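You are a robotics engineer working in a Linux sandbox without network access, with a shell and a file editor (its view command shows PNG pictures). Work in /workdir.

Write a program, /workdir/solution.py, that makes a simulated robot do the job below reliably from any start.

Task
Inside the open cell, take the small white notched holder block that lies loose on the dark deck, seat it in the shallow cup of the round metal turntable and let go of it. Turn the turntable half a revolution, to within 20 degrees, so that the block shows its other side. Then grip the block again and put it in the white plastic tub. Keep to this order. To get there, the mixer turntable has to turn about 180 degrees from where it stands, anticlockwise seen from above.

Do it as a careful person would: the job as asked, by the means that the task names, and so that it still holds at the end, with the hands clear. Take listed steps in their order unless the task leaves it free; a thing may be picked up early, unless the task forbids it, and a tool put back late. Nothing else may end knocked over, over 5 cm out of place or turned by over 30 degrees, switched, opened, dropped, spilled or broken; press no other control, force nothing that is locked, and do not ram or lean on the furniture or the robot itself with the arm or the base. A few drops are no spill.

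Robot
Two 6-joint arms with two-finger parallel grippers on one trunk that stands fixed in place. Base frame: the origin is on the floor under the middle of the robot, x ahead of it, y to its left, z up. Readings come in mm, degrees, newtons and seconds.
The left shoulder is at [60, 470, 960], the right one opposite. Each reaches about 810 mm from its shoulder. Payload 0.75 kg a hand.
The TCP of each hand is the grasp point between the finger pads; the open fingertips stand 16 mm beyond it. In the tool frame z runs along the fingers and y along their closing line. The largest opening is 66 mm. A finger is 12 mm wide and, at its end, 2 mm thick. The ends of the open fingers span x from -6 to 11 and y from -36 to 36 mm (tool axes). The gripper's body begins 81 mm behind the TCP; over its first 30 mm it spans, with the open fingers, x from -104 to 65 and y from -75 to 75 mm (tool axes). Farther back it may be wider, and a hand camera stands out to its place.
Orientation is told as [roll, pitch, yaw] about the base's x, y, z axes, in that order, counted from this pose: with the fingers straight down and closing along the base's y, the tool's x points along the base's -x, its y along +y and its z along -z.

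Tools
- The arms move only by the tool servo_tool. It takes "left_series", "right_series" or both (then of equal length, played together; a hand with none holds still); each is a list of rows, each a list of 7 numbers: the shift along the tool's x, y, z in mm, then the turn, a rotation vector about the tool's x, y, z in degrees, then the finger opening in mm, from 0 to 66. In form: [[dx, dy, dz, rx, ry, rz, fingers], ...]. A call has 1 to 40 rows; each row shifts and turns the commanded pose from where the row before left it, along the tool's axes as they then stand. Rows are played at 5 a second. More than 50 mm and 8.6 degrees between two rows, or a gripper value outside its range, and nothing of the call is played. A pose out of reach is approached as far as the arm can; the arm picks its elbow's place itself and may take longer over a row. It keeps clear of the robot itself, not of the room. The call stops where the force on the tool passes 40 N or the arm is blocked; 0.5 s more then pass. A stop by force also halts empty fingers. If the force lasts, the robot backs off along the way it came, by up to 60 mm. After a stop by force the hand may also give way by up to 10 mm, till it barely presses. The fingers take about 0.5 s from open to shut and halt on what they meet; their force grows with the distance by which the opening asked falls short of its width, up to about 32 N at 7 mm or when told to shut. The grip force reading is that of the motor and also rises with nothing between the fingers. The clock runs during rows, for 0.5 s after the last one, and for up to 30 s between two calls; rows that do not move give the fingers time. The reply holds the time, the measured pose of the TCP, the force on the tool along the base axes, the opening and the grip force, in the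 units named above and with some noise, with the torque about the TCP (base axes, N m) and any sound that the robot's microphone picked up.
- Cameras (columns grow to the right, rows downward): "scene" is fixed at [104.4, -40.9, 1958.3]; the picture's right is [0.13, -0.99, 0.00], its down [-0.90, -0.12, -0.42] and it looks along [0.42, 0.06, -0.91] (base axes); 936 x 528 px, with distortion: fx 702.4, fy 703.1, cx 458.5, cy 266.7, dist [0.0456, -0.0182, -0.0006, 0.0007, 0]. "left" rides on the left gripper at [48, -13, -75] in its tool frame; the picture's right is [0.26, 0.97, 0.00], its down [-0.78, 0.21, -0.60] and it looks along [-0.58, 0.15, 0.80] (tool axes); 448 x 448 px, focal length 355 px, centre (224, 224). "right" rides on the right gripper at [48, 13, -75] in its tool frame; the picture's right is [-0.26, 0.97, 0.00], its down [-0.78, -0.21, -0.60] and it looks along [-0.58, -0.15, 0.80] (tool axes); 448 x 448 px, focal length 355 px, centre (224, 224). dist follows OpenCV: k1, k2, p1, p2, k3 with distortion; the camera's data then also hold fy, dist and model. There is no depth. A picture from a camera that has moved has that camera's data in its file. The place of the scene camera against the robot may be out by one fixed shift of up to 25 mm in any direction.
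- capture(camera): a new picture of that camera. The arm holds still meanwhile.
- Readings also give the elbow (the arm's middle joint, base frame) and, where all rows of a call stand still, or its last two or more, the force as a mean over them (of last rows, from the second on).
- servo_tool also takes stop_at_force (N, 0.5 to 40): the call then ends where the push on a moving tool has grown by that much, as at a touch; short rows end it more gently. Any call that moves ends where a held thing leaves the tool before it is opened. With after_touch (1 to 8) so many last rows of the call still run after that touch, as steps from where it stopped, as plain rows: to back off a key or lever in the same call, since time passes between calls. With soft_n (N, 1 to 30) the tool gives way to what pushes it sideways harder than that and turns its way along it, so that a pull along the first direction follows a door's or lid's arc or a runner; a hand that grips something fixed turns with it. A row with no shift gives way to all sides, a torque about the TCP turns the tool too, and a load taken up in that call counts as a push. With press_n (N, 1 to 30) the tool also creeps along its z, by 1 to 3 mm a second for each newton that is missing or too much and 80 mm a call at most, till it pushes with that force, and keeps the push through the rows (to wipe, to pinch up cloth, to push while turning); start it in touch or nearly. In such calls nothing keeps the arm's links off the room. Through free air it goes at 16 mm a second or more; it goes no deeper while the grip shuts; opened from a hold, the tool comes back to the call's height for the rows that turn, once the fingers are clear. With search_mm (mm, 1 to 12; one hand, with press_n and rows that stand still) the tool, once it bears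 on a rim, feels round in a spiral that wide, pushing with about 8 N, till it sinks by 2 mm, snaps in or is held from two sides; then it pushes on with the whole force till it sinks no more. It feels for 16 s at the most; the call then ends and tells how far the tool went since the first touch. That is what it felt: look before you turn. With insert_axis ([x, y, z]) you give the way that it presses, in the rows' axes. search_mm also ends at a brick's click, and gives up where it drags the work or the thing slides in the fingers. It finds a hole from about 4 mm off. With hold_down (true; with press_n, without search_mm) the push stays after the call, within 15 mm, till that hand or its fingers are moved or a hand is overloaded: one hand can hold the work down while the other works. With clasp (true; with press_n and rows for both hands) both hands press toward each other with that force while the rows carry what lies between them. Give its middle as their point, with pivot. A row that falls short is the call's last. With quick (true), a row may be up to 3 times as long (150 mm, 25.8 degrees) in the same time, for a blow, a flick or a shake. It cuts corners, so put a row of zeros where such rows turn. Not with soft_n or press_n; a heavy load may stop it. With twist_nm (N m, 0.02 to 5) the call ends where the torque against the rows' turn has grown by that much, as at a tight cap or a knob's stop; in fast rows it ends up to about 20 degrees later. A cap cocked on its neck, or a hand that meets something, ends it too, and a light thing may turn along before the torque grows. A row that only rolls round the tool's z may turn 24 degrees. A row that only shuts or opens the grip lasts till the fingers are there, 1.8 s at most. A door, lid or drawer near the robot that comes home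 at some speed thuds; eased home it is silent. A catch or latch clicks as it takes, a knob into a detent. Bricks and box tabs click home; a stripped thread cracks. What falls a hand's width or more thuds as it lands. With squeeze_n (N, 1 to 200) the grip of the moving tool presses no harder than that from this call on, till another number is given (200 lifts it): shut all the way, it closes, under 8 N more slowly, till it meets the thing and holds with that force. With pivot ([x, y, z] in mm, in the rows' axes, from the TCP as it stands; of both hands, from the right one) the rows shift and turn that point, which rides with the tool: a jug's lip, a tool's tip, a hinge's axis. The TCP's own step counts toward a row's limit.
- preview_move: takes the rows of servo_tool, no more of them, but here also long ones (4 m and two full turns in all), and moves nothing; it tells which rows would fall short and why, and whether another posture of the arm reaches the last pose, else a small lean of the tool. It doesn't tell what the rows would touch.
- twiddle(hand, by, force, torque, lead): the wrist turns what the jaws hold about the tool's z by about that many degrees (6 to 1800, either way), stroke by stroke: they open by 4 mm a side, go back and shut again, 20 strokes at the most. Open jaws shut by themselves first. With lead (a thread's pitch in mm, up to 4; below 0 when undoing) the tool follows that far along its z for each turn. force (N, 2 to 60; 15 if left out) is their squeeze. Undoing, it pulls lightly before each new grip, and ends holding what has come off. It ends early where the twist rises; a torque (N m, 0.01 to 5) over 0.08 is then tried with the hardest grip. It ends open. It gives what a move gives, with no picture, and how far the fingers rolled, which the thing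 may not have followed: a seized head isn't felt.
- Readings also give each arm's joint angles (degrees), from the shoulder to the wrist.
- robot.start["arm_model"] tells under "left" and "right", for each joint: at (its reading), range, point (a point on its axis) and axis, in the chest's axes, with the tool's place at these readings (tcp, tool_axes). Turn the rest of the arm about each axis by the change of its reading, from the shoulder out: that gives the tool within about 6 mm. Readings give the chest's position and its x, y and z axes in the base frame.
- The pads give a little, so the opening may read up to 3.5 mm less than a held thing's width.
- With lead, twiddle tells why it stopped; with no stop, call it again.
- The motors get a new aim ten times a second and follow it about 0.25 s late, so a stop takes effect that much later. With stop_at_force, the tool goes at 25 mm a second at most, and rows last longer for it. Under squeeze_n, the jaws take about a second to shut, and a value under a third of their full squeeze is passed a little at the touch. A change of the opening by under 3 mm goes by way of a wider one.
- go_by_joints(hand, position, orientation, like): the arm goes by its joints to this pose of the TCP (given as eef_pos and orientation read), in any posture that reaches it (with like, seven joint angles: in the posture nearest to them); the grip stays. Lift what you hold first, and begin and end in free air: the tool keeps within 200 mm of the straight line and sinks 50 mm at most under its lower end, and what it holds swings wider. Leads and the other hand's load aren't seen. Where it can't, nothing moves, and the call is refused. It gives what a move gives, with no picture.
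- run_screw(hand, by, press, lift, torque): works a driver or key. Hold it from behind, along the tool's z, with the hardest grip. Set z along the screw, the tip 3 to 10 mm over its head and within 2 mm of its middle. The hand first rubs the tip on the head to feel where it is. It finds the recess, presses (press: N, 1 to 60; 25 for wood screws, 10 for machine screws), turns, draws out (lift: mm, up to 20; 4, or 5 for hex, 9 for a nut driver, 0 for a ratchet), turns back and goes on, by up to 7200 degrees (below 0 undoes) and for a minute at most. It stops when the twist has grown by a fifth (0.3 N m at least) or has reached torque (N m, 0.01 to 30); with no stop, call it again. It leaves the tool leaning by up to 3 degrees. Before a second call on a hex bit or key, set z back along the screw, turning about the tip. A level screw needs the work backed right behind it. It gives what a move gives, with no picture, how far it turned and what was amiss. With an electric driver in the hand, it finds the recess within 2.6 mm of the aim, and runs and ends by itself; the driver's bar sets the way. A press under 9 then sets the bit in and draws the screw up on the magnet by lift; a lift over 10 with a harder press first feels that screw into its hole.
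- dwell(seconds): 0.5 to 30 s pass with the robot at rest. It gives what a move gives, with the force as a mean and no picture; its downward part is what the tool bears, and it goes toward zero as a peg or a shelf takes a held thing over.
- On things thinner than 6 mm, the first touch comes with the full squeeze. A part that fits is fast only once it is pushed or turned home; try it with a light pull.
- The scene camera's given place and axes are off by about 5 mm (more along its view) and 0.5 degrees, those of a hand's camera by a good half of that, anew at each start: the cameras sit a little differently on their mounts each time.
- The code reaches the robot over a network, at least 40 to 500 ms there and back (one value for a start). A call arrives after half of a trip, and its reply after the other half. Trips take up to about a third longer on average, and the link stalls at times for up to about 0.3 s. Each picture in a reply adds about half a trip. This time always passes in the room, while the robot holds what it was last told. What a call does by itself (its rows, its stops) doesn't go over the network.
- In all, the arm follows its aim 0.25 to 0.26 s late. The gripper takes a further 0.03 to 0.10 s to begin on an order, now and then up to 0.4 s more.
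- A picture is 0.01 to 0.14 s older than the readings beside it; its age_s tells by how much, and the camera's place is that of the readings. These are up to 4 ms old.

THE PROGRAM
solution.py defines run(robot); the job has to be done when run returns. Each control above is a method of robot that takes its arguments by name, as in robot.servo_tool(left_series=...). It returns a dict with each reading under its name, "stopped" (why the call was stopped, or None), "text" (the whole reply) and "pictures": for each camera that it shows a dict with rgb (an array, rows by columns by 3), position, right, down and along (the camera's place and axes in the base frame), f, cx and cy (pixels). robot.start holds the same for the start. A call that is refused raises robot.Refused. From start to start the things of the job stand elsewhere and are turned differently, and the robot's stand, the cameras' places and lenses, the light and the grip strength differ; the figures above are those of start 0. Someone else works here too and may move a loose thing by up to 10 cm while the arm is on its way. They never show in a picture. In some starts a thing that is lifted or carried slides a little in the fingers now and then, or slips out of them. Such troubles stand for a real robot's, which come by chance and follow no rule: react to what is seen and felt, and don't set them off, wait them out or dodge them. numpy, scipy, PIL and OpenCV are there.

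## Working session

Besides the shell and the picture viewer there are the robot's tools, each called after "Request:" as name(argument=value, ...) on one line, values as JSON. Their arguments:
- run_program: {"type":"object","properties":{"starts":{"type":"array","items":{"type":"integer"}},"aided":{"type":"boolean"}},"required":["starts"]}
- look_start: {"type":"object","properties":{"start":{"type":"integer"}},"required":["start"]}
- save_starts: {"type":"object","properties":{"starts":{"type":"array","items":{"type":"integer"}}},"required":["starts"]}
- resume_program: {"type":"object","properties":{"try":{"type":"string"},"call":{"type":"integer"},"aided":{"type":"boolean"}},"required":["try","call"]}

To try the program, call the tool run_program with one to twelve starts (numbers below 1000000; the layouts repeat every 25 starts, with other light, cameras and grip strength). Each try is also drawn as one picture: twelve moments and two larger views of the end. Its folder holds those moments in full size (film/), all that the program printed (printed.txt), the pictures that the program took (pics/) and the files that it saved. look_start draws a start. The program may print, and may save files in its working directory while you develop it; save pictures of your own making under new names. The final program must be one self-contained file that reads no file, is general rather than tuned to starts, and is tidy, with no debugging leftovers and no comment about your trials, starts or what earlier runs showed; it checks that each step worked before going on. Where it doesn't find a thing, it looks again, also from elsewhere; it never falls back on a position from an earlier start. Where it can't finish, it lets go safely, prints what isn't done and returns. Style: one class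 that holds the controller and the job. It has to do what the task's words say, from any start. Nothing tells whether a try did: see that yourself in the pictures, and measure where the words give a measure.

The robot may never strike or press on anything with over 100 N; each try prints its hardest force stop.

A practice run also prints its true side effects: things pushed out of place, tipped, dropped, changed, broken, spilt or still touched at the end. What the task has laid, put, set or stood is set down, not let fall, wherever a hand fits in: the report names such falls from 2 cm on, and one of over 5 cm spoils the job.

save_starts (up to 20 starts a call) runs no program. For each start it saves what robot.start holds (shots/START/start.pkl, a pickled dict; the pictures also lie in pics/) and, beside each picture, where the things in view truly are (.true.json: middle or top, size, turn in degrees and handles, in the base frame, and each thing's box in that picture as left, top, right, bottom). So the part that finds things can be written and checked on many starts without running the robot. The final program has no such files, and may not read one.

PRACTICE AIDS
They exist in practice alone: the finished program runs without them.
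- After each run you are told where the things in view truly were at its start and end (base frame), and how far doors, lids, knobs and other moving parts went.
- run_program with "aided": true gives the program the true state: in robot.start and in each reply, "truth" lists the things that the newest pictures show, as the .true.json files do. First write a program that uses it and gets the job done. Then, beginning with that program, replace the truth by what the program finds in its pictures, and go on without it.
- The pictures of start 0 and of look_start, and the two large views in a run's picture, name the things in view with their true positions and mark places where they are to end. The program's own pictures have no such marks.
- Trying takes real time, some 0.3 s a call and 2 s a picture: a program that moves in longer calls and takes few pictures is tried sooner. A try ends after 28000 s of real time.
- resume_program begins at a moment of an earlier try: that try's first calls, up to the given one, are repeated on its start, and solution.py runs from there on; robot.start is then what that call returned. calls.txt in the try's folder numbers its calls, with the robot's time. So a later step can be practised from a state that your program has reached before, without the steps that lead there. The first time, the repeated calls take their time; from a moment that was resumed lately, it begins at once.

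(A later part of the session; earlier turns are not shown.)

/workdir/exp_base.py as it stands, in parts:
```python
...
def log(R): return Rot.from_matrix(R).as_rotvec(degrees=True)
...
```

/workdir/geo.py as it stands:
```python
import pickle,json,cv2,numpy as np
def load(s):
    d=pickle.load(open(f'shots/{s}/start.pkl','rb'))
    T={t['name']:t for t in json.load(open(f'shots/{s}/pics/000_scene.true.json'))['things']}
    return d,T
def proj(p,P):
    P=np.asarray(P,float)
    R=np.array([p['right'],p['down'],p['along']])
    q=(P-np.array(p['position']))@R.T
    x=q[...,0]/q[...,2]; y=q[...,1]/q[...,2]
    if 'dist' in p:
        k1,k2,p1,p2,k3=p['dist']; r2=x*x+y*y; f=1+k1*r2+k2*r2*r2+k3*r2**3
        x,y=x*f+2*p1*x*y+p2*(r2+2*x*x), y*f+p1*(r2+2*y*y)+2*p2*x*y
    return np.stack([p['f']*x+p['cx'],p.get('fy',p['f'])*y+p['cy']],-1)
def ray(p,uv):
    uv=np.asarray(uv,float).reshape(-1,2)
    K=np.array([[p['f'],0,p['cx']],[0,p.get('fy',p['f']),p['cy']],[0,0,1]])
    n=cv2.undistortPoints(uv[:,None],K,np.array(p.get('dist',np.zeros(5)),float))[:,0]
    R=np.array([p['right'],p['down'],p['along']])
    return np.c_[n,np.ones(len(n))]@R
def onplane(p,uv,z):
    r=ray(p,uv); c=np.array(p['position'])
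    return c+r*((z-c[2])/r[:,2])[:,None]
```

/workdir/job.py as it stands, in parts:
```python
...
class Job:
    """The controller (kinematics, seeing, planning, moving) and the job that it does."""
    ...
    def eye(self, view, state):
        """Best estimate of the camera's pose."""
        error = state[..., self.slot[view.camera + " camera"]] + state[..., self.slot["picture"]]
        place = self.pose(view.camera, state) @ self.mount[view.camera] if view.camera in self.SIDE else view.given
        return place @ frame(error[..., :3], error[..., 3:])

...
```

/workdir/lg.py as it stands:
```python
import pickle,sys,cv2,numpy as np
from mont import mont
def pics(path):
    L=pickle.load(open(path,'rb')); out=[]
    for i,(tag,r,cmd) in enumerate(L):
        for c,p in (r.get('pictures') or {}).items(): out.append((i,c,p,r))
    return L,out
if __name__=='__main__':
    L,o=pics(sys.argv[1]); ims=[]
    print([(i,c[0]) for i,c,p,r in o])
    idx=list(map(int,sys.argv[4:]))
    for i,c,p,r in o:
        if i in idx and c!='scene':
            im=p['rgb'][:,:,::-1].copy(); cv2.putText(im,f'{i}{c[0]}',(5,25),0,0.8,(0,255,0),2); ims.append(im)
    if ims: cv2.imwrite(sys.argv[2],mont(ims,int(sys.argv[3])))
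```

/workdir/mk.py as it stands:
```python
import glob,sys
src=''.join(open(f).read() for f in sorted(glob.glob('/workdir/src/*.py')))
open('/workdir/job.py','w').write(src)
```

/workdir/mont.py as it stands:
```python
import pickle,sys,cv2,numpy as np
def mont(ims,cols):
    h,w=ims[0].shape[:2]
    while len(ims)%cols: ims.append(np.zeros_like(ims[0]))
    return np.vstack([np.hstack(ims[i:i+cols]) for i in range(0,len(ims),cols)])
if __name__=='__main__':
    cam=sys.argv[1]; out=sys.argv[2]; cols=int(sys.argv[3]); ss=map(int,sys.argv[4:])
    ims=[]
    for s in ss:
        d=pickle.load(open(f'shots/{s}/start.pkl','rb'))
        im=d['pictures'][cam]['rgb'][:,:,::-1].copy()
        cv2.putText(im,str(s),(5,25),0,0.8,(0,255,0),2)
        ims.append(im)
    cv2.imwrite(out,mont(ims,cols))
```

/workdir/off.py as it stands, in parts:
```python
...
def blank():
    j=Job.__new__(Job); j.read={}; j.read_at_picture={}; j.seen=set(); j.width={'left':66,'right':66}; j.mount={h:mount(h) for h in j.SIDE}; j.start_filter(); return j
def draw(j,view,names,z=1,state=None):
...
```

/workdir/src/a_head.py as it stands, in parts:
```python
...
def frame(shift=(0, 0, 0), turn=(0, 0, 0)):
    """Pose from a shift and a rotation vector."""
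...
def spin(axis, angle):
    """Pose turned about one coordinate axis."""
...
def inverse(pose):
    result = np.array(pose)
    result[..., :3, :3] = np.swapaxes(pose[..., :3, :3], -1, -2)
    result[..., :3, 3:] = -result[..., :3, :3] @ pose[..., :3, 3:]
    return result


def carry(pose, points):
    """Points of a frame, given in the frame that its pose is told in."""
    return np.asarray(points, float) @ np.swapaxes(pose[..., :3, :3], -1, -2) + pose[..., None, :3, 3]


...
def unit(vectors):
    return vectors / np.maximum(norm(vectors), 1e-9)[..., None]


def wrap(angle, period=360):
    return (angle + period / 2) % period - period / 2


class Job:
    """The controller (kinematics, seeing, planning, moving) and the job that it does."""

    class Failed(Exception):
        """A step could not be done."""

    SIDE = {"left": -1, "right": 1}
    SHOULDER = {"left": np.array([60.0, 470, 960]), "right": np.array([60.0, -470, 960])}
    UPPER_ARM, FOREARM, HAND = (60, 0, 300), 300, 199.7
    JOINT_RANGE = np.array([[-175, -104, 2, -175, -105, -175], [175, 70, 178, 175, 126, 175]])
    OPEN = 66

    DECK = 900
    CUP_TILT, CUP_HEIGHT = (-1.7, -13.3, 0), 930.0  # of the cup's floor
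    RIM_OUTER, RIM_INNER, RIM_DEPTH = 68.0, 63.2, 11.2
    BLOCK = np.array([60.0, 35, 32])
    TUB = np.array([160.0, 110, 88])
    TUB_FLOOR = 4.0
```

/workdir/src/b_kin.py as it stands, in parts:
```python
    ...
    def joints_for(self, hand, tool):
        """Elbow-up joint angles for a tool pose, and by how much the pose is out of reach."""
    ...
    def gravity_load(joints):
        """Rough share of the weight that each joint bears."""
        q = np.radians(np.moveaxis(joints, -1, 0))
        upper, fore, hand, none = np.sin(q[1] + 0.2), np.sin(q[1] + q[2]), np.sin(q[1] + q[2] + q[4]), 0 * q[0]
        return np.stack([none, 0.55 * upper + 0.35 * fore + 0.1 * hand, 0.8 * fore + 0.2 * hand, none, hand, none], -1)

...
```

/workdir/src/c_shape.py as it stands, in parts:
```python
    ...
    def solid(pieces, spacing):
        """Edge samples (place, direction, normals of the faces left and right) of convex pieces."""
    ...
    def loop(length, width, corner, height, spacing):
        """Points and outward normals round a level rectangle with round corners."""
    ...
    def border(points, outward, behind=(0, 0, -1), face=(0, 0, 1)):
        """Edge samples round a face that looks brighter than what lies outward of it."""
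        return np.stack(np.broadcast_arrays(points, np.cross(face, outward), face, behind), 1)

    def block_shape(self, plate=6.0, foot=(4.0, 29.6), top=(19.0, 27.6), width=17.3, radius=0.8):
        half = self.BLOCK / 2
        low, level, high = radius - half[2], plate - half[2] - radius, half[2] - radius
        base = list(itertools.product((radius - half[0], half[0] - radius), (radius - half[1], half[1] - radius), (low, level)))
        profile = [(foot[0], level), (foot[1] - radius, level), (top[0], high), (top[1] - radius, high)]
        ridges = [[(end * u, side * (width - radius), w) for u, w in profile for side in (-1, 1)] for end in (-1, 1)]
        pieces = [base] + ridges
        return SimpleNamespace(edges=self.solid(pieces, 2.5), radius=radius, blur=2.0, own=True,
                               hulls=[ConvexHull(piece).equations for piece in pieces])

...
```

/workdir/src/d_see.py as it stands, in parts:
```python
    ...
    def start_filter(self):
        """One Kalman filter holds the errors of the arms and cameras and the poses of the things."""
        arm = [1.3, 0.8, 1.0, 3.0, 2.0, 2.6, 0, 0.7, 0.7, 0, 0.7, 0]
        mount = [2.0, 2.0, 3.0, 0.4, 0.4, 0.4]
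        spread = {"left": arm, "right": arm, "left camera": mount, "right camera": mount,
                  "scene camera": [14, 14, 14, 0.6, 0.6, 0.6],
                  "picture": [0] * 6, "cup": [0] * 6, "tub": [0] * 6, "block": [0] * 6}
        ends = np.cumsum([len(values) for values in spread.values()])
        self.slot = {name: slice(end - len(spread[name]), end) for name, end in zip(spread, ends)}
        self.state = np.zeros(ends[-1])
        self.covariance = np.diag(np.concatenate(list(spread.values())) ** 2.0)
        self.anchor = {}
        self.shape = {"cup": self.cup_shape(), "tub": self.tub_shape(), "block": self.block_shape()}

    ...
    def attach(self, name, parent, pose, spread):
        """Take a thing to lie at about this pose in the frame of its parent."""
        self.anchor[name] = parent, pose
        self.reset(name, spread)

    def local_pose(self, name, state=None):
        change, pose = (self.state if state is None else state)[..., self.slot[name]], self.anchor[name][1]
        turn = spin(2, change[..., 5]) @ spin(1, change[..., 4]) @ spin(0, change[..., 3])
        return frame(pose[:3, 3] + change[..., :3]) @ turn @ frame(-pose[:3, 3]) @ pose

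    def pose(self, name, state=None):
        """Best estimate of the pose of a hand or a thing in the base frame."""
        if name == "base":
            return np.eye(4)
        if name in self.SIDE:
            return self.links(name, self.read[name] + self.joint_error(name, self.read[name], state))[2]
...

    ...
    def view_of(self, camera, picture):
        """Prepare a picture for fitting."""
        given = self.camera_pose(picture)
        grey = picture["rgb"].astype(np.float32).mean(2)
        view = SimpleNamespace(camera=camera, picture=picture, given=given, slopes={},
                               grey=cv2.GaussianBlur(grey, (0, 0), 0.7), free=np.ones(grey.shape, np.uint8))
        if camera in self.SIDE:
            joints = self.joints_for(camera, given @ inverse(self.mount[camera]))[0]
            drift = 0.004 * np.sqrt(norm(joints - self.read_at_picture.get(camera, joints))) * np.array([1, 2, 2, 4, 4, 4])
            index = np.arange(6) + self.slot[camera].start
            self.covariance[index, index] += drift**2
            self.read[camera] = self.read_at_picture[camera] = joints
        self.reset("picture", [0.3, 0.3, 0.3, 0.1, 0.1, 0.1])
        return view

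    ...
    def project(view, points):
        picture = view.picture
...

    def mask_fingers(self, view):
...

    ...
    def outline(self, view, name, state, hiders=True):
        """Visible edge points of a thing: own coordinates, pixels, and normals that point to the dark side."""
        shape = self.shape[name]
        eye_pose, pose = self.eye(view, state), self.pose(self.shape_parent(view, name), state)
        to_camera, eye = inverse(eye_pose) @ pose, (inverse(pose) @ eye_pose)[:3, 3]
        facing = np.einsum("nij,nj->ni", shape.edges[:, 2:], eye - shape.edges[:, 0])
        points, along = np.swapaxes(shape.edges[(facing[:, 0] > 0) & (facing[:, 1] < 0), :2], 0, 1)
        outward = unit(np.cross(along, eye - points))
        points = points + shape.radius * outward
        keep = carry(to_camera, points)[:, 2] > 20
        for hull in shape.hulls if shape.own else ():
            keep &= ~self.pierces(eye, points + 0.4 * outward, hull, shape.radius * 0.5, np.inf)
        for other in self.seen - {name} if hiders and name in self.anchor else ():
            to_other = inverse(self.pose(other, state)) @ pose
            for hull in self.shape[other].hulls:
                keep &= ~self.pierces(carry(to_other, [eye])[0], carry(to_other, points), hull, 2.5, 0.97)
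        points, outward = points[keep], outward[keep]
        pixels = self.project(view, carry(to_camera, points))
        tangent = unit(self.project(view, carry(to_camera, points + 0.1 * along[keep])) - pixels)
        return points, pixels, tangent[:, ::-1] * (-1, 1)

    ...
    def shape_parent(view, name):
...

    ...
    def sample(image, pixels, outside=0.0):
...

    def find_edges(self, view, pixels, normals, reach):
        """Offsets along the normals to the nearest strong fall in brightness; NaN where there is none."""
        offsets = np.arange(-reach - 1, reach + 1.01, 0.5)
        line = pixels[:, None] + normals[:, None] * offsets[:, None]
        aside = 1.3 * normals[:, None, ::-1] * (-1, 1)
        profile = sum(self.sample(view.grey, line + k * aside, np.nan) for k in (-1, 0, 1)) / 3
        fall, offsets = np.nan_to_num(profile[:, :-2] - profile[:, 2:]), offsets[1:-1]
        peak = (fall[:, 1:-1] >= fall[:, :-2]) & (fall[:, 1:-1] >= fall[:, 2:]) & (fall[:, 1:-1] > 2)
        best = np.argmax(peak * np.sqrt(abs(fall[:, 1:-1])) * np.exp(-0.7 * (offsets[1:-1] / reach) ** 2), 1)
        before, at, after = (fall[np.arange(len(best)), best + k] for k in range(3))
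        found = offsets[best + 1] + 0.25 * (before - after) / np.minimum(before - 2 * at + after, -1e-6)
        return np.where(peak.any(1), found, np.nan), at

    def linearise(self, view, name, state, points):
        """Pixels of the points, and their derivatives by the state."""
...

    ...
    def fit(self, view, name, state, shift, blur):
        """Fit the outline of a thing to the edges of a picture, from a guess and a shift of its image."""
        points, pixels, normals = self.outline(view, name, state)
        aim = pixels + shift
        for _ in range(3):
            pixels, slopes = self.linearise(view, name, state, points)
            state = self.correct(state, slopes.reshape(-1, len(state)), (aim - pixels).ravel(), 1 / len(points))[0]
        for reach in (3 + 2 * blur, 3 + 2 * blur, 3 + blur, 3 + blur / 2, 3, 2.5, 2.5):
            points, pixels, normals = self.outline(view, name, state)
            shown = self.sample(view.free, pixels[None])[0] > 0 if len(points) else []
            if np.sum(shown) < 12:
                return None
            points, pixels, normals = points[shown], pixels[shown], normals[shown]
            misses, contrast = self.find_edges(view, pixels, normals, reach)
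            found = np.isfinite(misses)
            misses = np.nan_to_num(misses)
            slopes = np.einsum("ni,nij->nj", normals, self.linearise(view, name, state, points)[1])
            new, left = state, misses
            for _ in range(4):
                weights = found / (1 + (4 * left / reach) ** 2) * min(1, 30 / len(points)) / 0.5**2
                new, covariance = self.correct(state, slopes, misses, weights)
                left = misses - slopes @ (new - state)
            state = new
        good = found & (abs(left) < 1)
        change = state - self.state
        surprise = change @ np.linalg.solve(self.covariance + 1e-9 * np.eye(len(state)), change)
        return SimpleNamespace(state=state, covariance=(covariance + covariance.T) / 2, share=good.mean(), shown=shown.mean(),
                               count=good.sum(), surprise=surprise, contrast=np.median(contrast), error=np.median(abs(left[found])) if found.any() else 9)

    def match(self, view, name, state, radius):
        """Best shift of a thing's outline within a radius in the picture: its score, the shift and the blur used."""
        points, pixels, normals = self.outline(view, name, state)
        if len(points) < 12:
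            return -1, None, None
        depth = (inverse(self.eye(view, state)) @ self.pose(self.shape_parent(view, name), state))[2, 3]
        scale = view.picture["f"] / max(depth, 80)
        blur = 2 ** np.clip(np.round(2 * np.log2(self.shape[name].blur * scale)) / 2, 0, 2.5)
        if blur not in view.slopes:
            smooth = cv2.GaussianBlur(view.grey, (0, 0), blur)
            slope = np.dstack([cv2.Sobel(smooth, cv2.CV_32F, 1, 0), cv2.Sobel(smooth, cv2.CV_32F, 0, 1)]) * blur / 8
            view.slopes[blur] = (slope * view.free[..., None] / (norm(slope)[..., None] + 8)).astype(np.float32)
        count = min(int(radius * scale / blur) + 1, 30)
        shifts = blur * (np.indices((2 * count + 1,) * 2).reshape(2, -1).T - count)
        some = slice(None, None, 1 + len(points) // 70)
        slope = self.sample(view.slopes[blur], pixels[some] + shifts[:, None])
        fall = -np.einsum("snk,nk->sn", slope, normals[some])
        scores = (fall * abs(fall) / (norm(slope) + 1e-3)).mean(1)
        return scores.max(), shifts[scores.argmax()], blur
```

```bash
cd /workdir
python3 - <<'E'
import re
s=open('src/c_shape.py').read()
a=s.index('    def block_shape')
s=s[:a]+'''    def block_shape(self):
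        """A plate with two trapezoid ridges; the pieces are shrunk by the radius of their round edges."""
        radius, plate = 0.85, 10.15
        length, width, height = self.BLOCK / 2 - radius
        level = plate - height - 2 * radius
        profile = [(4.25, level), (length, level), (18.75, height), (25.6, height)]
        pieces = [list(itertools.product((-length, length), (-width, width), (-height, level)))]
        pieces += [[(end * u, v, w) for u, w in profile for v in (-width, width)] for end in (-1, 1)]
        return SimpleNamespace(edges=self.solid(pieces, 2.5), radius=radius, blur=2.0,
                               hulls=[ConvexHull(piece).equations for piece in pieces])

    def cup_shape(self):
        """Both edges of the rim and the edge of the floor, about the middle of the floor."""
        size = 2 * self.RIM_OUTER
        outer, out = self.loop(size, size, self.RIM_OUTER, self.RIM_DEPTH, 5)
        floor = out * self.RIM_INNER
        edges = [self.border(outer, out), self.border(floor + (0, 0, self.RIM_DEPTH), -out)[::2],
                 self.border(floor, out, behind=out + (0, 0, 0.3))[::2]]
        body = np.vstack([outer[::5], outer[::5] - (0, 0, 25)])
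        return SimpleNamespace(edges=np.vstack(edges), radius=0, blur=2.0, hulls=[ConvexHull(body).equations])

    def tub_shape(self):
        """Both edges of the flange and the foot, about the middle of the underside."""
        length, width, height = self.TUB
        outer, out = self.loop(length, width, self.TUB_CORNER, height, 6)
        foot, wall = self.loop(length - 2 * self.TUB_TAPER, width - 2 * self.TUB_TAPER, 18, 0, 6)
        edges = [self.border(outer, out), self.border(outer - self.TUB_FLANGE * out, -out)[::3],
                 self.border(foot, (0, 0, -1), face=unit(wall - (0, 0, 0.14)))]
        body = np.vstack([outer[::3], foot[::3]])
        return SimpleNamespace(edges=np.vstack(edges), radius=0, blur=3.0, hulls=[ConvexHull(body).equations])

    def finger_shape(self):
        """The outline of the open fingers as the hand's camera sees it."""
        lines = [((8.3, 0, 16.2), (-0.7, 0, 16.2), 8), ((-1.6, 0.1, 15.2), (-19.8, 5.1, -35), 22),
                 ((16.8, 19.9, -25), (8.9, 2.1, 15.2), 18)]
        edges = []
        for side, (start, end, count) in itertools.product((-1, 1), lines):
            points = (np.linspace(start, end, count) + (0, self.OPEN / 2, 0)) * (1, side, 1)
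            edges += [(point, side * unit(points[0] - points[-1]), (0, 0, -1), (0, 0, 1)) for point in points]
        return SimpleNamespace(edges=np.array(edges), radius=0, blur=0.5, hulls=[])

'''
open('src/c_shape.py','w').write(s)
s=open('src/a_head.py').read()
s=s.replace('''    BLOCK = np.array([60.0, 35, 32])
    TUB = np.array([160.0, 110, 88])
    TUB_FLOOR = 4.0
''','''    BLOCK = np.array([60.0, 34.7, 31.2])
    TUB = np.array([160.0, 111, 87.7])
    TUB_CORNER, TUB_FLANGE, TUB_TAPER, TUB_FLOOR = 28.5, 6.6, 17.4, 4.0
    FINGER = np.array([(-1.3, 0, 16.2), (8.8, 0, 16.2), (8.7, 1.7, 16.2), (-28, 7.4, -58), (21.7, 0, -41),
                       (27, 6.5, -47), (22, 0, -58), (20, 27, -41), (20, 30, -58), (-28, 28, -58)])
''')
open('src/a_head.py','w').write(s)
s=open('src/d_see.py').read()
s=s.replace('''"block": self.block_shape()}''','''"block": self.block_shape(),
                      "fingers": self.finger_shape()}''')
s=s.replace('shape.hulls if shape.own else ()','shape.hulls if name == "block" else ()')
s=s.replace('''self.seen - {name} if hiders and name in self.anchor else ():''','''self.seen - {name} if hiders and name != "fingers" else ():''')
s=s.replace('''            to_other = inverse(self.pose(other, state)) @ pose
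''','''            if (name, other) == ("block", "cup"):
                continue
            to_other = inverse(self.pose(other, state)) @ pose
''')
s=s.replace("np.sqrt(abs(fall[:, 1:-1]))","np.sqrt(abs(fall[:, 1:-1]))")
open('src/d_see.py','w').write(s)
E
python3 mk.py; cat > t7.py <<'E'
from off import *
M=[]
for s in range(40):
  for h in ('left','right'):
    j=blank(); v=j.view_of(h,load(s)[0]['pictures'][h]); best=None
    for dz in (-5,0,5):
        x=j.state.copy(); x[j.slot[h+' camera'].start+2]=dz
        sc,sh,bl=j.match(v,'fingers',x,8); f=j.fit(v,'fingers',x,sh,bl)
        if f and (best is None or f.share>best.share): best=f
    f=best; m=f.state[j.slot[h+' camera']]
    if h=='left' or f.share>.6: print(s,h[0],'%.2f %.2f sur %.0f'%(f.share,f.error,f.surprise),m.round(1),end=' | ' if s%2 else '\n')
    if f.share>.7: M.append(m)
print(len(M),np.mean(M,0),np.std(M,0),np.sqrt(np.diag(f.covariance))[j.slot['right camera']])
E
python3 t7.py
```

```text
0 l 0.87 0.10 sur 1 [ 0.4  1.3  0.4 -0.1  0.2  0.2]
0 r 0.90 0.10 sur 3 [-1.4 -2.6 -0.8  0.3  0.1  0.2]
1 l 0.91 0.08 sur 2 [ 0.3  0.3  0.6  0.3  0.3 -0.2] | 1 r 0.96 0.07 sur 3 [ 3.1  0.1  1.3  0.2 -0.2  0. ] | 2 l 0.90 0.14 sur 5 [-2.6  1.6 -4.3  0.2  0.  -0. ]
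2 r 0.95 0.06 sur 3 [-1.1  0.9 -3.6 -0.2 -0.4  0.1]
3 l 0.81 0.09 sur 1 [-0.3  1.6 -0.1  0.  -0.1 -0.2] | 3 r 0.97 0.07 sur 1 [-0.9 -0.4 -2.5  0.1 -0.3  0.1] | 4 l 0.87 0.10 sur 4 [-1.5  0.8 -4.8  0.1  0.3 -0. ]
4 r 0.85 0.06 sur 4 [ 1.7 -2.6  0.5  0.2 -0.2 -0.3]
5 l 0.85 0.22 sur 1 [ 1.6  0.3  1.3  0.2 -0.   0. ] | 5 r 0.95 0.07 sur 4 [ 3.9  0.7  0.9  0.1  0.  -0.1] | 6 l 0.87 0.09 sur 1 [ 0.6 -1.7 -1.6  0.   0.2 -0. ]
6 r 0.95 0.07 sur 3 [ 1.9 -2.7 -1.6  0.2  0.   0.1]
7 l 0.81 0.09 sur 5 [-1.7  0.4  5.   0.2  0.3  0.1] | 7 r 0.90 0.09 sur 7 [ 2.1 -0.5  5.9 -0.1 -0.3  0.4] | 8 l 0.87 0.08 sur 11 [-2.8 -2.8  7.4  0.2  0.2  0.1]
8 r 0.88 0.07 sur 2 [ 0.8 -0.   2.5  0.1 -0.3 -0.2]
9 l 0.85 0.10 sur 4 [ 1.9  2.2 -2.2  0.1  0.2  0.2] | 9 r 0.91 0.07 sur 3 [ 1.8 -1.8 -2.4  0.  -0.1  0.4] | 10 l 1.00 0.10 sur 6 [-0.7  3.3 -4.6  0.   0.3 -0.2]
10 r 0.86 0.08 sur 3 [ 2.8 -0.9 -2.6  0.2 -0.1 -0.1]
11 l 0.77 0.11 sur 2 [-0.8 -1.6  0.8 -0.1  0.2 -0.3] | 11 r 0.92 0.07 sur 2 [-1.4 -0.8  3.2  0.1 -0.2  0.1] | 12 l 0.84 0.14 sur 2 [-0.5  1.3 -3.1 -0.   0.  -0.2]
12 r 0.90 0.07 sur 6 [-0.9 -3.7  4.  -0.  -0.2 -0.1]
13 l 0.83 0.13 sur 7 [-4.5  1.3  1.1  0.   0.4  0.1] | 13 r 0.94 0.07 sur 13 [-4.1 -0.6 -8.  -0.  -0.4  0. ] | 14 l 0.93 0.08 sur 5 [-3.1  0.8 -4.8 -0.   0.1  0. ]
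14 r 0.93 0.09 sur 3 [-2.1 -1.2 -0.4  0.3 -0.3  0.3]
15 l 0.85 0.10 sur 3 [-0.1  1.6 -3.9  0.   0.2  0. ] | 15 r 0.88 0.10 sur 3 [ 1.6 -1.6 -4.   0.1 -0.1  0.2] | 16 l 0.82 0.09 sur 1 [-0.   0.4 -2.7  0.1 -0.  -0.2]
16 r 0.89 0.10 sur 2 [ 1.8 -1.3 -2.6  0.  -0.1 -0.2]
17 l 0.88 0.08 sur 3 [ 0.4  1.1 -4.  -0.2  0.3  0.1] | 17 r 0.85 0.11 sur 2 [ 0.1  1.3  2.  -0.2 -0.   0.2] | 18 l 0.92 0.08 sur 2 [ 0.9 -1.8 -1.5  0.2  0.2 -0.3]
18 r 0.87 0.06 sur 3 [ 2.7 -0.1 -2.2  0.2  0.   0.1]
19 l 0.80 0.10 sur 5 [ 0.1 -3.1 -4.2  0.2  0.1 -0.2] | 19 r 0.94 0.06 sur 1 [-0.2  1.8  0.9 -0.   0.1  0. ] | 20 l 0.80 0.07 sur 3 [ 1.6  0.6 -3.9  0.   0.2 -0.2]
20 r 0.95 0.05 sur 4 [-0.9 -1.2 -5.4 -0.  -0.2  0.1]
21 l 0.81 0.10 sur 1 [-0.4 -1.1 -1.5  0.1  0.1  0.2] | 21 r 0.61 0.33 sur 12 [ 1.7  1.8  4.5  0.4 -0.3  0.9] | 22 l 0.78 0.16 sur 1 [-0.5  1.1  2.3 -0.  -0.1 -0.2]
22 r 0.95 0.07 sur 0 [-0.9 -0.3  1.   0.1 -0.1  0. ]
23 l 1.00 0.09 sur 1 [-0.2 -1.3  0.7  0.1  0.2 -0.3] | 23 r 0.82 0.06 sur 5 [-1.5 -3.8 -0.6  0.3 -0.2 -0.1] | 24 l 0.86 0.11 sur 1 [ 0.  -0.6 -0.6  0.3  0.2  0.2]
24 r 0.96 0.08 sur 4 [ 2.3  2.  -3.7  0.1 -0.1 -0. ]
25 l 0.88 0.10 sur 2 [-0.7 -0.2 -4.3 -0.   0.2  0.1] | 25 r 0.95 0.10 sur 1 [ 1.6  1.4 -0.   0.1 -0.1  0.1] | 26 l 0.85 0.13 sur 5 [-0.1  3.3  1.6 -0.2  0.4  0. ]
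26 r 0.96 0.07 sur 3 [-0.3 -1.4  3.   0.1 -0.3  0.4]
27 l 0.84 0.09 sur 1 [ 0.4  0.6  0.8  0.1  0.3 -0.1] | 27 r 0.94 0.08 sur 3 [-1.9  0.7 -2.4  0.4 -0.2 -0. ] | 28 l 0.86 0.10 sur 5 [-2.5  3.3  0.9  0.1 -0.1  0.2]
28 r 0.94 0.09 sur 1 [-0.1  1.4  1.3 -0.1 -0.2  0.1]
29 l 0.81 0.11 sur 2 [ 0.8 -1.3 -0.7  0.3  0.3 -0.1] | 29 r 0.85 0.07 sur 1 [-0.1  2.1  0.6 -0.1 -0.1  0.2] | 30 l 0.90 0.08 sur 9 [-1.8  2.7 -7.6  0.   0.2  0.1]
30 r 0.95 0.06 sur 2 [ 2.1 -0.5 -2.1 -0.   0.   0.2]
31 l 0.84 0.10 sur 4 [-2.4  1.8  2.4 -0.4  0.2  0. ] | 31 r 0.94 0.08 sur 10 [-0.9 -0.1 -8.2  0.  -0.5  0.2] | 32 l 0.86 0.09 sur 1 [-1.1 -0.8  0.5  0.1  0.1 -0.1]
32 r 0.90 0.09 sur 4 [-0.4 -2.1 -3.6 -0.1 -0.3 -0.3]
33 l 0.70 0.09 sur 4 [ 0.5 -3.  -1.1 -0.2  0.3  0. ] | 33 r 0.91 0.08 sur 5 [ 0.3  2.3 -5.2 -0.1 -0.2 -0. ] | 34 l 0.85 0.13 sur 5 [-3.  -1.1 -3.8  0.3 -0.1  0.1]
34 r 0.90 0.08 sur 11 [ 2.4  3.  -8.1  0.1 -0.1 -0.1]
35 l 0.91 0.09 sur 5 [-0.9  0.7 -5.9 -0.1  0.1  0.2] | 35 r 0.87 0.09 sur 4 [ 2.   3.4 -0.7  0.  -0.1  0.2] | 36 l 0.80 0.10 sur 8 [-0.3  1.2 -7.8  0.1  0.1  0.2]
36 r 0.93 0.08 sur 1 [-0.8 -0.1  0.4  0.1  0.2  0.2]
37 l 0.92 0.08 sur 1 [-0.7 -1.5 -0.5  0.1  0.1  0.3] | 37 r 0.86 0.09 sur 3 [-0.   2.7 -2.5  0.1 -0.1 -0. ] | 38 l 0.89 0.10 sur 5 [-2.7 -0.7 -3.5  0.3  0.3 -0.2]
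38 r 0.93 0.09 sur 2 [ 0.7 -0.2  3.5  0.1  0.   0.1]
39 l 0.82 0.11 sur 2 [ 1.4  2.4 -0.4 -0.1 -0.1  0. ] | 39 r 0.91 0.10 sur 5 [ 1.8  2.1  4.4  0.1 -0.3  0. ] | 79 [-0.09  0.12 -1.21  0.07  0.01  0.02] [1.68 1.75 3.26 0.15 0.21 0.17] [0.39 0.38 0.32 0.18 0.17 0.11]
```

```bash
cd /workdir; ls runs; cat > t8.py <<'E'
from off import *
import glob
j=blank()
def P(p,R): T=np.eye(4); T[:3,:3]=R; T[:3,3]=p; return T
def rd(r,h): return frame(r[h+'_eef_pos'])@spin(2,r[h+'_orientation'][2])@spin(1,r[h+'_orientation'][1])@spin(0,r[h+'_orientation'][0])@spin(1,180)
for path in sorted(glob.glob('runs/00[56]*/log.pkl')):
  L=pickle.load(open(path,'rb'))
  for h in j.SIDE:
    D=[]; prev=None; stop=False
    for tag,r,cmd in L:
        if tag!='go': continue
        qc=j.joints_for(h,P(*cmd[h]))[0]; qm=j.joints_for(h,rd(r,h))[0]
        if r['stopped']: break
        if prev is not None and abs(qc-prev).max()>1: D.append((qc,qm-qc,qc-prev))
        prev=qc
    if len(D)<8: continue
    q,e,d=map(np.array,zip(*D)); g=j.gravity_load(q); out=''
    for k in range(6):
        m=abs(d[:,k])>3; s=np.sign(d[m,k]); A=np.c_[1+0*s,-s,g[m,k],-s*abs(g[m,k])] if k in (1,2) else np.c_[1+0*s,-s]
        c=np.linalg.lstsq(A,e[m,k],rcond=None)[0]; out+=f' q{k}{c.round(2)} {np.std(A@c-e[m,k]):.2f}'
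    print(path[5:-8],h[0],len(D),out)
    if '005_start0' in path and h=='left': print(np.c_[g[:,1],d[:,1],e[:,1],g[:,2],d[:,2],e[:,2]].round(2))
E
python3 t8.py
```

```text
003_start0
004_start0
005_start0
005_start12
005_start17
006_start10
006_start12
006_start23
006_start35
006_start48
005_start0 l 14  q0[-0.15  0.07] 0.06 q1[-0.41  0.31  1.63  1.03] 0.13 q2[-0.84 -3.48  1.28  4.67] 0.11 q3[0.36 0.16] 0.17 q4[-0.06  0.29] 0.23 q5[-0.06  0.31] 0.12
[[  0.66  -1.07   0.57   0.83   2.89  -0.16]
 [  0.65  -3.44   1.82   0.85  17.74  -0.41]
 [  0.64   0.01   1.51   0.85  -3.17   0.58]
 [  0.63  -0.08   1.07   0.82  -7.26   0.57]
 [  0.72  10.12  -0.07   0.83  -1.73   0.07]
 [  0.59 -16.32   1.43   0.84  17.22   0.  ]
 [  0.65   6.44  -0.32   0.86  -2.72   0.38]
 [  0.63  -1.57   1.52   0.84  -8.19   0.84]
 [  0.57  -6.74   1.41   0.85   9.19  -0.2 ]
 [  0.72  16.68  -0.5    0.86 -12.2    0.77]
 [  0.65  -9.14   1.43   0.86   1.83   0.05]
 [  0.68   9.08  -0.36   0.79  -7.78   0.33]
 [  0.56 -14.87   1.41   0.8   24.32  -0.11]
 [  0.5  -10.22   1.24   0.85  18.83  -0.21]]
005_start12 l 14  q0[-0.03  0.1 ] 0.11 q1[-1.63  2.37  3.46 -1.55] 0.10 q2[-9.23 -3.46 10.82  4.31] 0.39 q3[0.27 0.12] 0.15 q4[0.09 0.05] 0.25 q5[0.04 0.19] 0.20
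005_start17 l 14  q0[-0.07  0.12] 0.09 q1[-1.08  1.24  2.69 -0.33] 0.08 q2[ 0.56  1.64 -0.89 -1.6 ] 0.15 q3[0.23 0.11] 0.20 q4[0.22 0.24] 0.19 q5[0.07 0.24] 0.15
```

```bash
cd /workdir; python3 - <<'E'
s=open('src/d_see.py').read()
a=s.index('        good = found & (abs(left) < 1)'); b=s.index('    def match(')
s=s[:a]+'''        good = found & (abs(left) < 1) & (contrast > 0.25 * np.median(contrast))
        change = state - self.state
        return SimpleNamespace(
            state=state, covariance=(covariance + covariance.T) / 2, anchor=dict(self.anchor),
            share=good.mean(), shown=shown.mean(), count=good.sum(),
            surprise=change @ np.linalg.solve(self.covariance + 1e-9 * np.eye(len(state)), change))

'''+s[b:]
s+='''    def best_fit(self, view, name, changes, radius, tries=4):
        """Best sound fit from guesses that differ from the belief by these changes; None if there is none."""
        slot = self.slot[view.camera + " camera" if name == "fingers" else name]
        matches = []
        for change in changes:
            state = self.state.copy()
            state[slot] += change
            matches.append((*self.match(view, name, state, radius), state))
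        matches.sort(key=lambda match: -match[0])
        best = None
        for score, shift, blur, state in matches[:tries]:
            fit = self.fit(view, name, state, shift, blur) if score > 0.06 else None
            if fit and fit.share > 0.62 and fit.shown > 0.3 and fit.count >= 20 and fit.surprise < 30:
                fit.merit = fit.share * fit.shown**0.15 - fit.surprise / 300
                best = fit if best is None or fit.merit > best.merit else best
                if fit.merit > 0.85:
                    break
        return best

    def supposing(self, name, parent, pose, spread, *search):
        """The best fit if a thing lay about at another place; the belief stays as it is."""
        kept = self.state.copy(), self.covariance.copy(), dict(self.anchor)
        self.attach(name, parent, pose, spread)
        fit = self.best_fit(*search)
        self.state, self.covariance, self.anchor = kept
        return fit

    def accept(self, view, name, fit):
        self.state, self.covariance, self.anchor = fit.state, fit.covariance, fit.anchor
        view.found.add(name)
        if name != "fingers":
            self.seen.add(name)

    def in_sight(self, view, name):
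        pixels = self.outline(view, name, self.state)[1]
        return len(pixels) > 20 and (self.sample(view.free, pixels[None]) > 0).mean() > 0.25

    def follow(self, view, name):
        """Look for a thing where it is believed to be, and a loose one also a little off that place."""
        if not self.in_sight(view, name):
            return
        pixels, slopes = self.linearise(view, name, self.state, np.zeros((1, 3)))
        doubt = np.sqrt(np.trace(slopes[0] @ self.covariance @ slopes[0].T)) / self.scale(view, name, self.state)
        fit = self.best_fit(view, name, np.zeros((1, 6)), 2 + 2.5 * doubt)
        if name != "cup" and not (fit and fit.merit > 0.75):
            parent = self.anchor[name][0]
            if parent in self.SIDE:
                spread, changes = (12, 0.5, 12, 2, 30, 2), np.outer(np.arange(-48, 49, 8), np.eye(6)[4])
            else:
                spread, changes = (15, 15, 0.5, 0.4, 0.4, 20), np.outer(np.arange(-24, 25, 8), np.eye(6)[5])
            moved = self.supposing(name, parent, self.local_pose(name), spread, view, name, changes, 20 + 2 * doubt)
            if moved and moved.merit > (fit.merit + 0.1 if fit else 0.65):
                fit = moved
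        if fit:
            self.accept(view, name, fit)

    def examine(self, camera, picture):
        """Update the belief from a picture."""
        view = self.view_of(camera, picture)
        if camera in self.SIDE:
            if self.finger_fits[camera] < 2 and self.width[camera] > self.OPEN - 0.5:
                fit = self.best_fit(view, "fingers", np.outer((0, -5, 5), np.eye(6)[2]), 8)
                if fit and fit.share > 0.72:
                    self.accept(view, "fingers", fit)
                    self.finger_fits[camera] += 1
            self.mask_fingers(view)
        for name in ("block", "cup", "tub") if self.holder else ("cup", "block", "tub"):
            if name in self.seen:
                self.follow(view, name)
        return view

    def look(self, camera):
        return self.examine(camera, self.robot.capture(camera=camera)["pictures"][camera])

    def whereabouts(self, name, tumbled):
        """Where a thing can be: its parent, its pose in the middle of that area, and the area's half sizes."""
        if name == "cup":
            return [("base", frame((600, 100, self.CUP_HEIGHT), self.CUP_TILT), (280, 420))]
        middle = self.pose("cup")[:3, 3] * (1, 1, 0) + (0, 0, self.DECK)
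        if name == "tub":
            return [("base", frame(middle), (210, 490))]
        rests = [np.eye(4), spin(0, 90), spin(0, 180), spin(1, 90)] if tumbled else [np.eye(4)]
        grounds = [("cup", (0, 0, 0), (0, 0)), ("base", middle, (210, 490))]
        if tumbled and "tub" in self.seen:
            grounds.append(("tub", (0, 0, self.TUB_FLOOR), (35, 0)))
        return [(parent, frame(ground) @ frame((0, 0, abs(rest[2, :3]) @ self.BLOCK / 2)) @ rest, area)
                for rest in rests for parent, ground, area in grounds]

    def search(self, view, name, tumbled=False):
        """Look for a thing all over a picture."""
        yaws = [0] if name == "cup" else np.arange(0, 360 if tumbled else 180, 12)
        spread = (300, 300, 1.5, 0.3, 0.3, 0) if name == "cup" else (300, 300, 0.4, 0.3, 0.3, 300)
        best = None
        for parent, pose, area in self.whereabouts(name, tumbled):
            spots = np.array(list(itertools.product(*(np.arange(-half, half + 1, 70) for half in area), [0])))
            seen_at = carry(inverse(self.eye(view, self.state)) @ self.pose(parent), spots + pose[:3, 3])
            off_middle = abs(self.project(view, seen_at) / view.grey.shape[::-1] - 0.5).max(1)
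            changes = [(x, y, 0, 0, 0, yaw) for x, y, _ in spots[(off_middle < 0.55) & (seen_at[:, 2] > 50)] for yaw in yaws]
            fit = self.supposing(name, parent, pose, spread, view, name, changes, 40, 8)
            if fit and fit.merit > (best.merit + 0.02 if best else 0.68) and fit.shown > 0.5:
                best = fit
        if best:
            self.accept(view, name, best)
        return best is not None

'''
s=s.replace('''        depth = (inverse(self.eye(view, state)) @ self.pose(self.shape_parent(view, name), state))[2, 3]
        scale = view.picture["f"] / max(depth, 80)
''','''        scale = self.scale(view, name, state)
''')
s=s.replace('''    def match(''','''    def scale(self, view, name, state):
        """Pixels per mm at a thing."""
        depth = (inverse(self.eye(view, state)) @ self.pose(self.shape_parent(view, name), state))[2, 3]
        return view.picture["f"] / max(depth, 80)

    def match(''')
s=s.replace("given=given, slopes={},","given=given, slopes={}, found=set(),")
open('src/d_see.py','w').write(s)
s=open('off.py').read()
s=s.replace("j.seen=set();","j.seen=set(); j.holder=None; j.finger_fits={'left':0,'right':0};")
open('off.py','w').write(s)
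E
python3 mk.py; cat > t9.py <<'E'
from off import *
import sys
A=Job.accept
def acc(s,v,n,f): s.last=getattr(s,'last',{}); s.last[n]=f; A(s,v,n,f)
Job.accept=acc
def tell(j,v,n,T):
    if n not in v.found: return f'{n}:-'
    t=T[{'cup':'mixer cup','block':'large syringe holder','tub':'plastic tub'}[n]]; P=j.pose(n); f=j.last[n]
    e=P[:2,3]-t.get('centre',t.get('top'))[:2]; y=wrap(np.degrees(np.arctan2(P[1,0],P[0,0]))-t['yaw'],180) if n!='cup' else 0
    return f'{n[0]}({e[0]:.0f},{e[1]:.0f},{y:.0f}) {f.share:.2f}/{f.shown:.1f}'
for s in range(int(sys.argv[1]),40,2):
    d,T=load(s); j=blank(); out=[]; t0=time.process_time()
    for c in ('left','scene'):
        v=j.examine(c,d['pictures'][c])
        for n in ('cup','block','tub'):
            if n not in j.seen and (n=='cup' or 'cup' in j.seen) and not (n=='tub' and c=='left'): j.search(v,n)
        out.append(c[0].upper()+' '+' '.join(tell(j,v,n,T) for n in ('cup','block','tub') if not (n=='tub' and c=='left')))
    print(s,' | '.join(out),'%.1fs'%(time.process_time()-t0),flush=True)
E
(python3 t9.py 0 >/tmp/o1 2>&1 & python3 t9.py 1 >/tmp/o2 2>&1; wait); cat /tmp/o1 /tmp/o2 | sort -n
```

```text
0 L c(-16,-4,0) 0.93/1.0 b(-19,-5,-0) 0.90/1.0 | S c(-18,-5,0) 0.91/1.0 b(-20,-5,0) 0.98/1.0 tub:- 11.3s
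1 L c(-8,9,0) 0.91/0.6 b(-13,6,1) 1.00/1.0 | S c(-10,2,0) 0.90/1.0 b(-12,3,0) 0.97/1.0 tub:- 11.0s
2 L c(-1,-8,0) 0.95/1.0 b(-2,-3,-2) 0.90/1.0 | S c(0,-1,0) 0.93/1.0 b(-1,-1,-0) 0.93/1.0 tub:- 10.4s
3 L c(5,5,0) 0.95/1.0 b(2,4,1) 0.94/1.0 | S c(3,1,0) 0.92/1.0 b(1,1,0) 0.98/1.0 tub:- 11.7s
4 L c(-1,-3,0) 0.92/0.7 b(-2,-2,-1) 0.94/1.0 | S c(-2,-3,0) 0.73/1.0 b(-3,-3,-1) 0.70/1.0 tub:- 11.8s
5 L c(-2,-24,0) 0.82/0.6 b(2,-14,-6) 0.99/1.0 | S c(10,1,0) 0.75/1.0 b(8,2,-1) 0.89/1.0 tub:- 10.4s
6 L c(-4,3,0) 0.96/1.0 b(-6,3,1) 1.00/1.0 | S c(-4,6,0) 0.82/1.0 b(-5,5,1) 0.97/1.0 tub:- 9.3s
7 L c(-17,6,0) 0.95/1.0 b(-20,0,4) 1.00/1.0 | S c(-19,-6,0) 0.89/1.0 b(-20,-6,0) 0.88/1.0 tub:- 8.6s
8 L c(5,10,0) 0.93/0.7 b(1,8,0) 0.98/1.0 | S c(3,7,0) 0.81/1.0 b(1,6,-0) 0.92/1.0 tub:- 9.4s
9 L c(-11,5,0) 0.93/1.0 b(-15,-6,4) 1.00/1.0 | S c(-14,-4,0) 0.94/1.0 b(-15,-7,1) 0.88/1.0 tub:- 9.5s
10 L c(-8,-10,0) 0.92/1.0 b(-8,-7,-2) 1.00/1.0 | S c(-2,1,0) 0.90/1.0 b(-3,1,-0) 0.93/1.0 tub:- 8.8s
11 L c(-3,-11,0) 0.93/1.0 block:- | S c(-1,-2,0) 0.89/1.0 b(-4,-3,0) 0.98/1.0 tub:- 19.0s
12 L c(13,24,0) 0.78/0.6 block:- | S c(6,13,0) 0.74/1.0 b(4,14,-1) 0.78/1.0 tub:- 14.4s
13 L c(-1,26,0) 0.95/1.0 b(-4,10,6) 0.88/1.0 | S c(-7,3,0) 0.92/1.0 b(-9,2,1) 0.75/1.0 tub:- 9.2s
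14 L c(3,-3,0) 0.96/1.0 block:- | S c(1,-5,0) 0.84/1.0 b(-1,-5,-1) 0.97/1.0 tub:- 16.0s
15 L c(4,15,0) 0.88/0.5 b(1,7,3) 0.96/1.0 | S c(-0,6,0) 0.77/1.0 b(-2,6,0) 1.00/1.0 tub:- 9.7s
16 L c(-11,-7,0) 0.95/1.0 b(-12,-11,3) 0.91/0.7 | S c(-14,-9,0) 0.73/1.0 b(-15,-9,1) 1.00/1.0 tub:- 9.1s
17 L c(-1,-5,0) 0.89/0.5 b(3,0,-3) 1.00/1.0 | S c(4,7,0) 0.90/1.0 b(3,7,0) 0.83/1.0 tub:- 9.8s
18 L c(7,3,0) 0.91/1.0 b(4,2,-0) 0.99/1.0 | S c(7,6,0) 0.85/1.0 b(5,4,0) 0.96/1.0 tub:- 9.3s
19 L c(-7,-14,0) 0.93/1.0 b(-3,-8,-3) 0.95/1.0 | S c(-2,-2,0) 0.94/1.0 b(-3,-2,-0) 1.00/1.0 tub:- 9.2s
20 L c(-1,16,0) 0.96/1.0 b(-4,8,3) 1.00/1.0 | S c(-3,3,0) 0.91/1.0 b(-5,2,0) 0.88/1.0 tub:- 8.2s
21 L cup:- block:- | S c(-1,2,0) 0.81/1.0 b(-5,2,1) 1.00/1.0 tub:- 13.1s
22 L c(-2,2,0) 0.93/1.0 b(-5,-1,2) 0.86/1.0 | S c(-5,-6,0) 0.95/1.0 b(-6,-5,0) 0.95/1.0 tub:- 9.2s
23 L c(3,3,0) 0.93/0.8 b(5,6,-1) 0.99/1.0 | S c(5,7,0) 0.85/1.0 b(4,8,-0) 0.91/1.0 tub:- 9.8s
24 L c(0,1,0) 0.93/1.0 b(-1,2,-1) 0.94/1.0 | S c(1,7,0) 0.91/1.0 b(-2,6,0) 0.82/1.0 tub:- 8.9s
25 L c(-15,-5,0) 0.93/1.0 b(-18,-6,0) 0.97/1.0 | S cup:- b(-16,-5,0) 0.89/1.0 tub:- 9.2s
26 L c(-10,6,0) 0.93/1.0 b(-13,4,1) 1.00/1.0 | S c(-9,2,0) 0.89/1.0 b(-10,2,0) 0.97/1.0 tub:- 9.5s
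27 L c(-2,-5,0) 0.93/1.0 b(-4,-1,-1) 0.99/1.0 | S c(-1,1,0) 0.89/1.0 b(-2,1,-0) 0.89/1.0 tub:- 8.3s
28 L c(4,4,0) 0.92/1.0 b(2,3,0) 0.97/1.0 | S cup:- b(1,2,0) 1.00/1.0 tub:- 9.2s
29 L c(-1,-3,0) 0.94/0.8 b(-2,-1,-1) 0.94/1.0 | S c(1,2,0) 0.62/1.0 b(-1,1,-0) 0.80/1.0 tub:- 9.2s
30 L c(2,-23,0) 0.97/1.0 b(7,-13,-6) 1.00/1.0 | S c(10,4,0) 0.91/1.0 b(9,5,-1) 0.90/1.0 tub:- 7.8s
31 L c(-4,3,0) 0.95/1.0 b(-7,2,1) 1.00/1.0 | S c(-6,3,0) 0.93/1.0 block:- tub:- 8.8s
32 L c(-7,5,0) 0.92/0.9 b(-11,-2,5) 0.97/1.0 | S c(-12,-5,0) 0.88/1.0 b(-15,-7,2) 0.83/1.0 tub:- 9.6s
33 L c(9,9,0) 0.91/0.8 b(5,7,0) 1.00/1.0 | S c(7,4,0) 0.85/1.0 b(6,5,-1) 0.97/1.0 tub:- 9.1s
34 L c(-11,8,0) 0.91/1.0 b(-15,-5,4) 1.00/1.0 | S c(-9,-8,0) 0.91/1.0 b(-10,-9,1) 0.89/1.0 tub:- 8.2s
35 L c(-6,-13,0) 0.95/1.0 b(-6,-9,-2) 1.00/1.0 | S c(-2,2,0) 0.90/1.0 b(-4,1,-1) 0.89/1.0 tub:- 8.5s
36 L c(-3,-10,0) 0.93/1.0 block:- | S c(-2,-5,0) 0.90/1.0 b(-4,-5,0) 0.96/1.0 tub:- 16.5s
37 L c(12,22,0) 0.97/1.0 b(10,17,2) 0.89/1.0 | S c(8,11,0) 0.76/1.0 b(7,10,0) 0.82/1.0 tub:- 9.6s
38 L c(1,26,0) 0.94/1.0 b(-2,11,6) 0.99/1.0 | S c(-5,4,0) 0.89/1.0 b(-6,3,1) 1.00/1.0 tub:- 8.3s
39 L c(5,-3,0) 0.92/1.0 b(5,-3,-1) 1.00/0.6 | S c(4,1,0) 0.82/1.0 b(3,1,-0) 0.98/1.0 tub:- 9.3s
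```

```bash
cd /workdir; cat > t10.py <<'E'
from off import *
ims=[]
for s in (0,2,6,10,17,23):
    d,T=load(s); j=blank(); v=j.examine('scene',d['pictures']['scene']); j.search(v,'cup'); t=T['plastic tub']
    j.attach('tub','base',frame([*t['centre'][:2],900],(0,0,t['yaw'])),(300,300,.4,.3,.3,300))
    sc,sh,bl=j.match(v,'tub',j.state,40); f=j.fit(v,'tub',j.state,sh,bl); print(s,sc,sh,bl,f.share,f.shown,f.count,f.surprise)
    im=draw(j,v,['tub'],3,f.state); c=j.project(v,carry(inverse(j.eye(v,f.state)),[t['centre']]))[0]*3
    ims.append(cv2.getRectSubPix(im,(500,500),(float(c[0]),float(c[1]))))
    j.search(v,'tub'); print('tub' in v.found)
cv2.imwrite('v/a.png',mont(ims,3))
E
python3 t10.py
```

```text
0 0.41344022586811147 [-2. 14.] 2.0 0.4596774193548387 1.0 57 21.548918610779452
False
2 0.24707413949311183 [4.24 1.41] 1.4142135623730951 0.3900709219858156 1.0 55 4.333793802768239
False
6 0.4036122484039929 [-10.  -4.] 2.0 0.45 1.0 63 6.366050168360699
False
10 0.39849580173321697 [-6.  8.] 2.0 0.7313432835820896 1.0 98 26.117073992713944
False
17 0.5407482620805808 [8.49 0.  ] 2.8284271247461903 0.5158730158730159 1.0 65 34.67675605016003
False
23 0.33563315531191035 [-4.24  7.07] 1.4142135623730951 0.5460992907801419 1.0 77 6.150144667693567
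False
```

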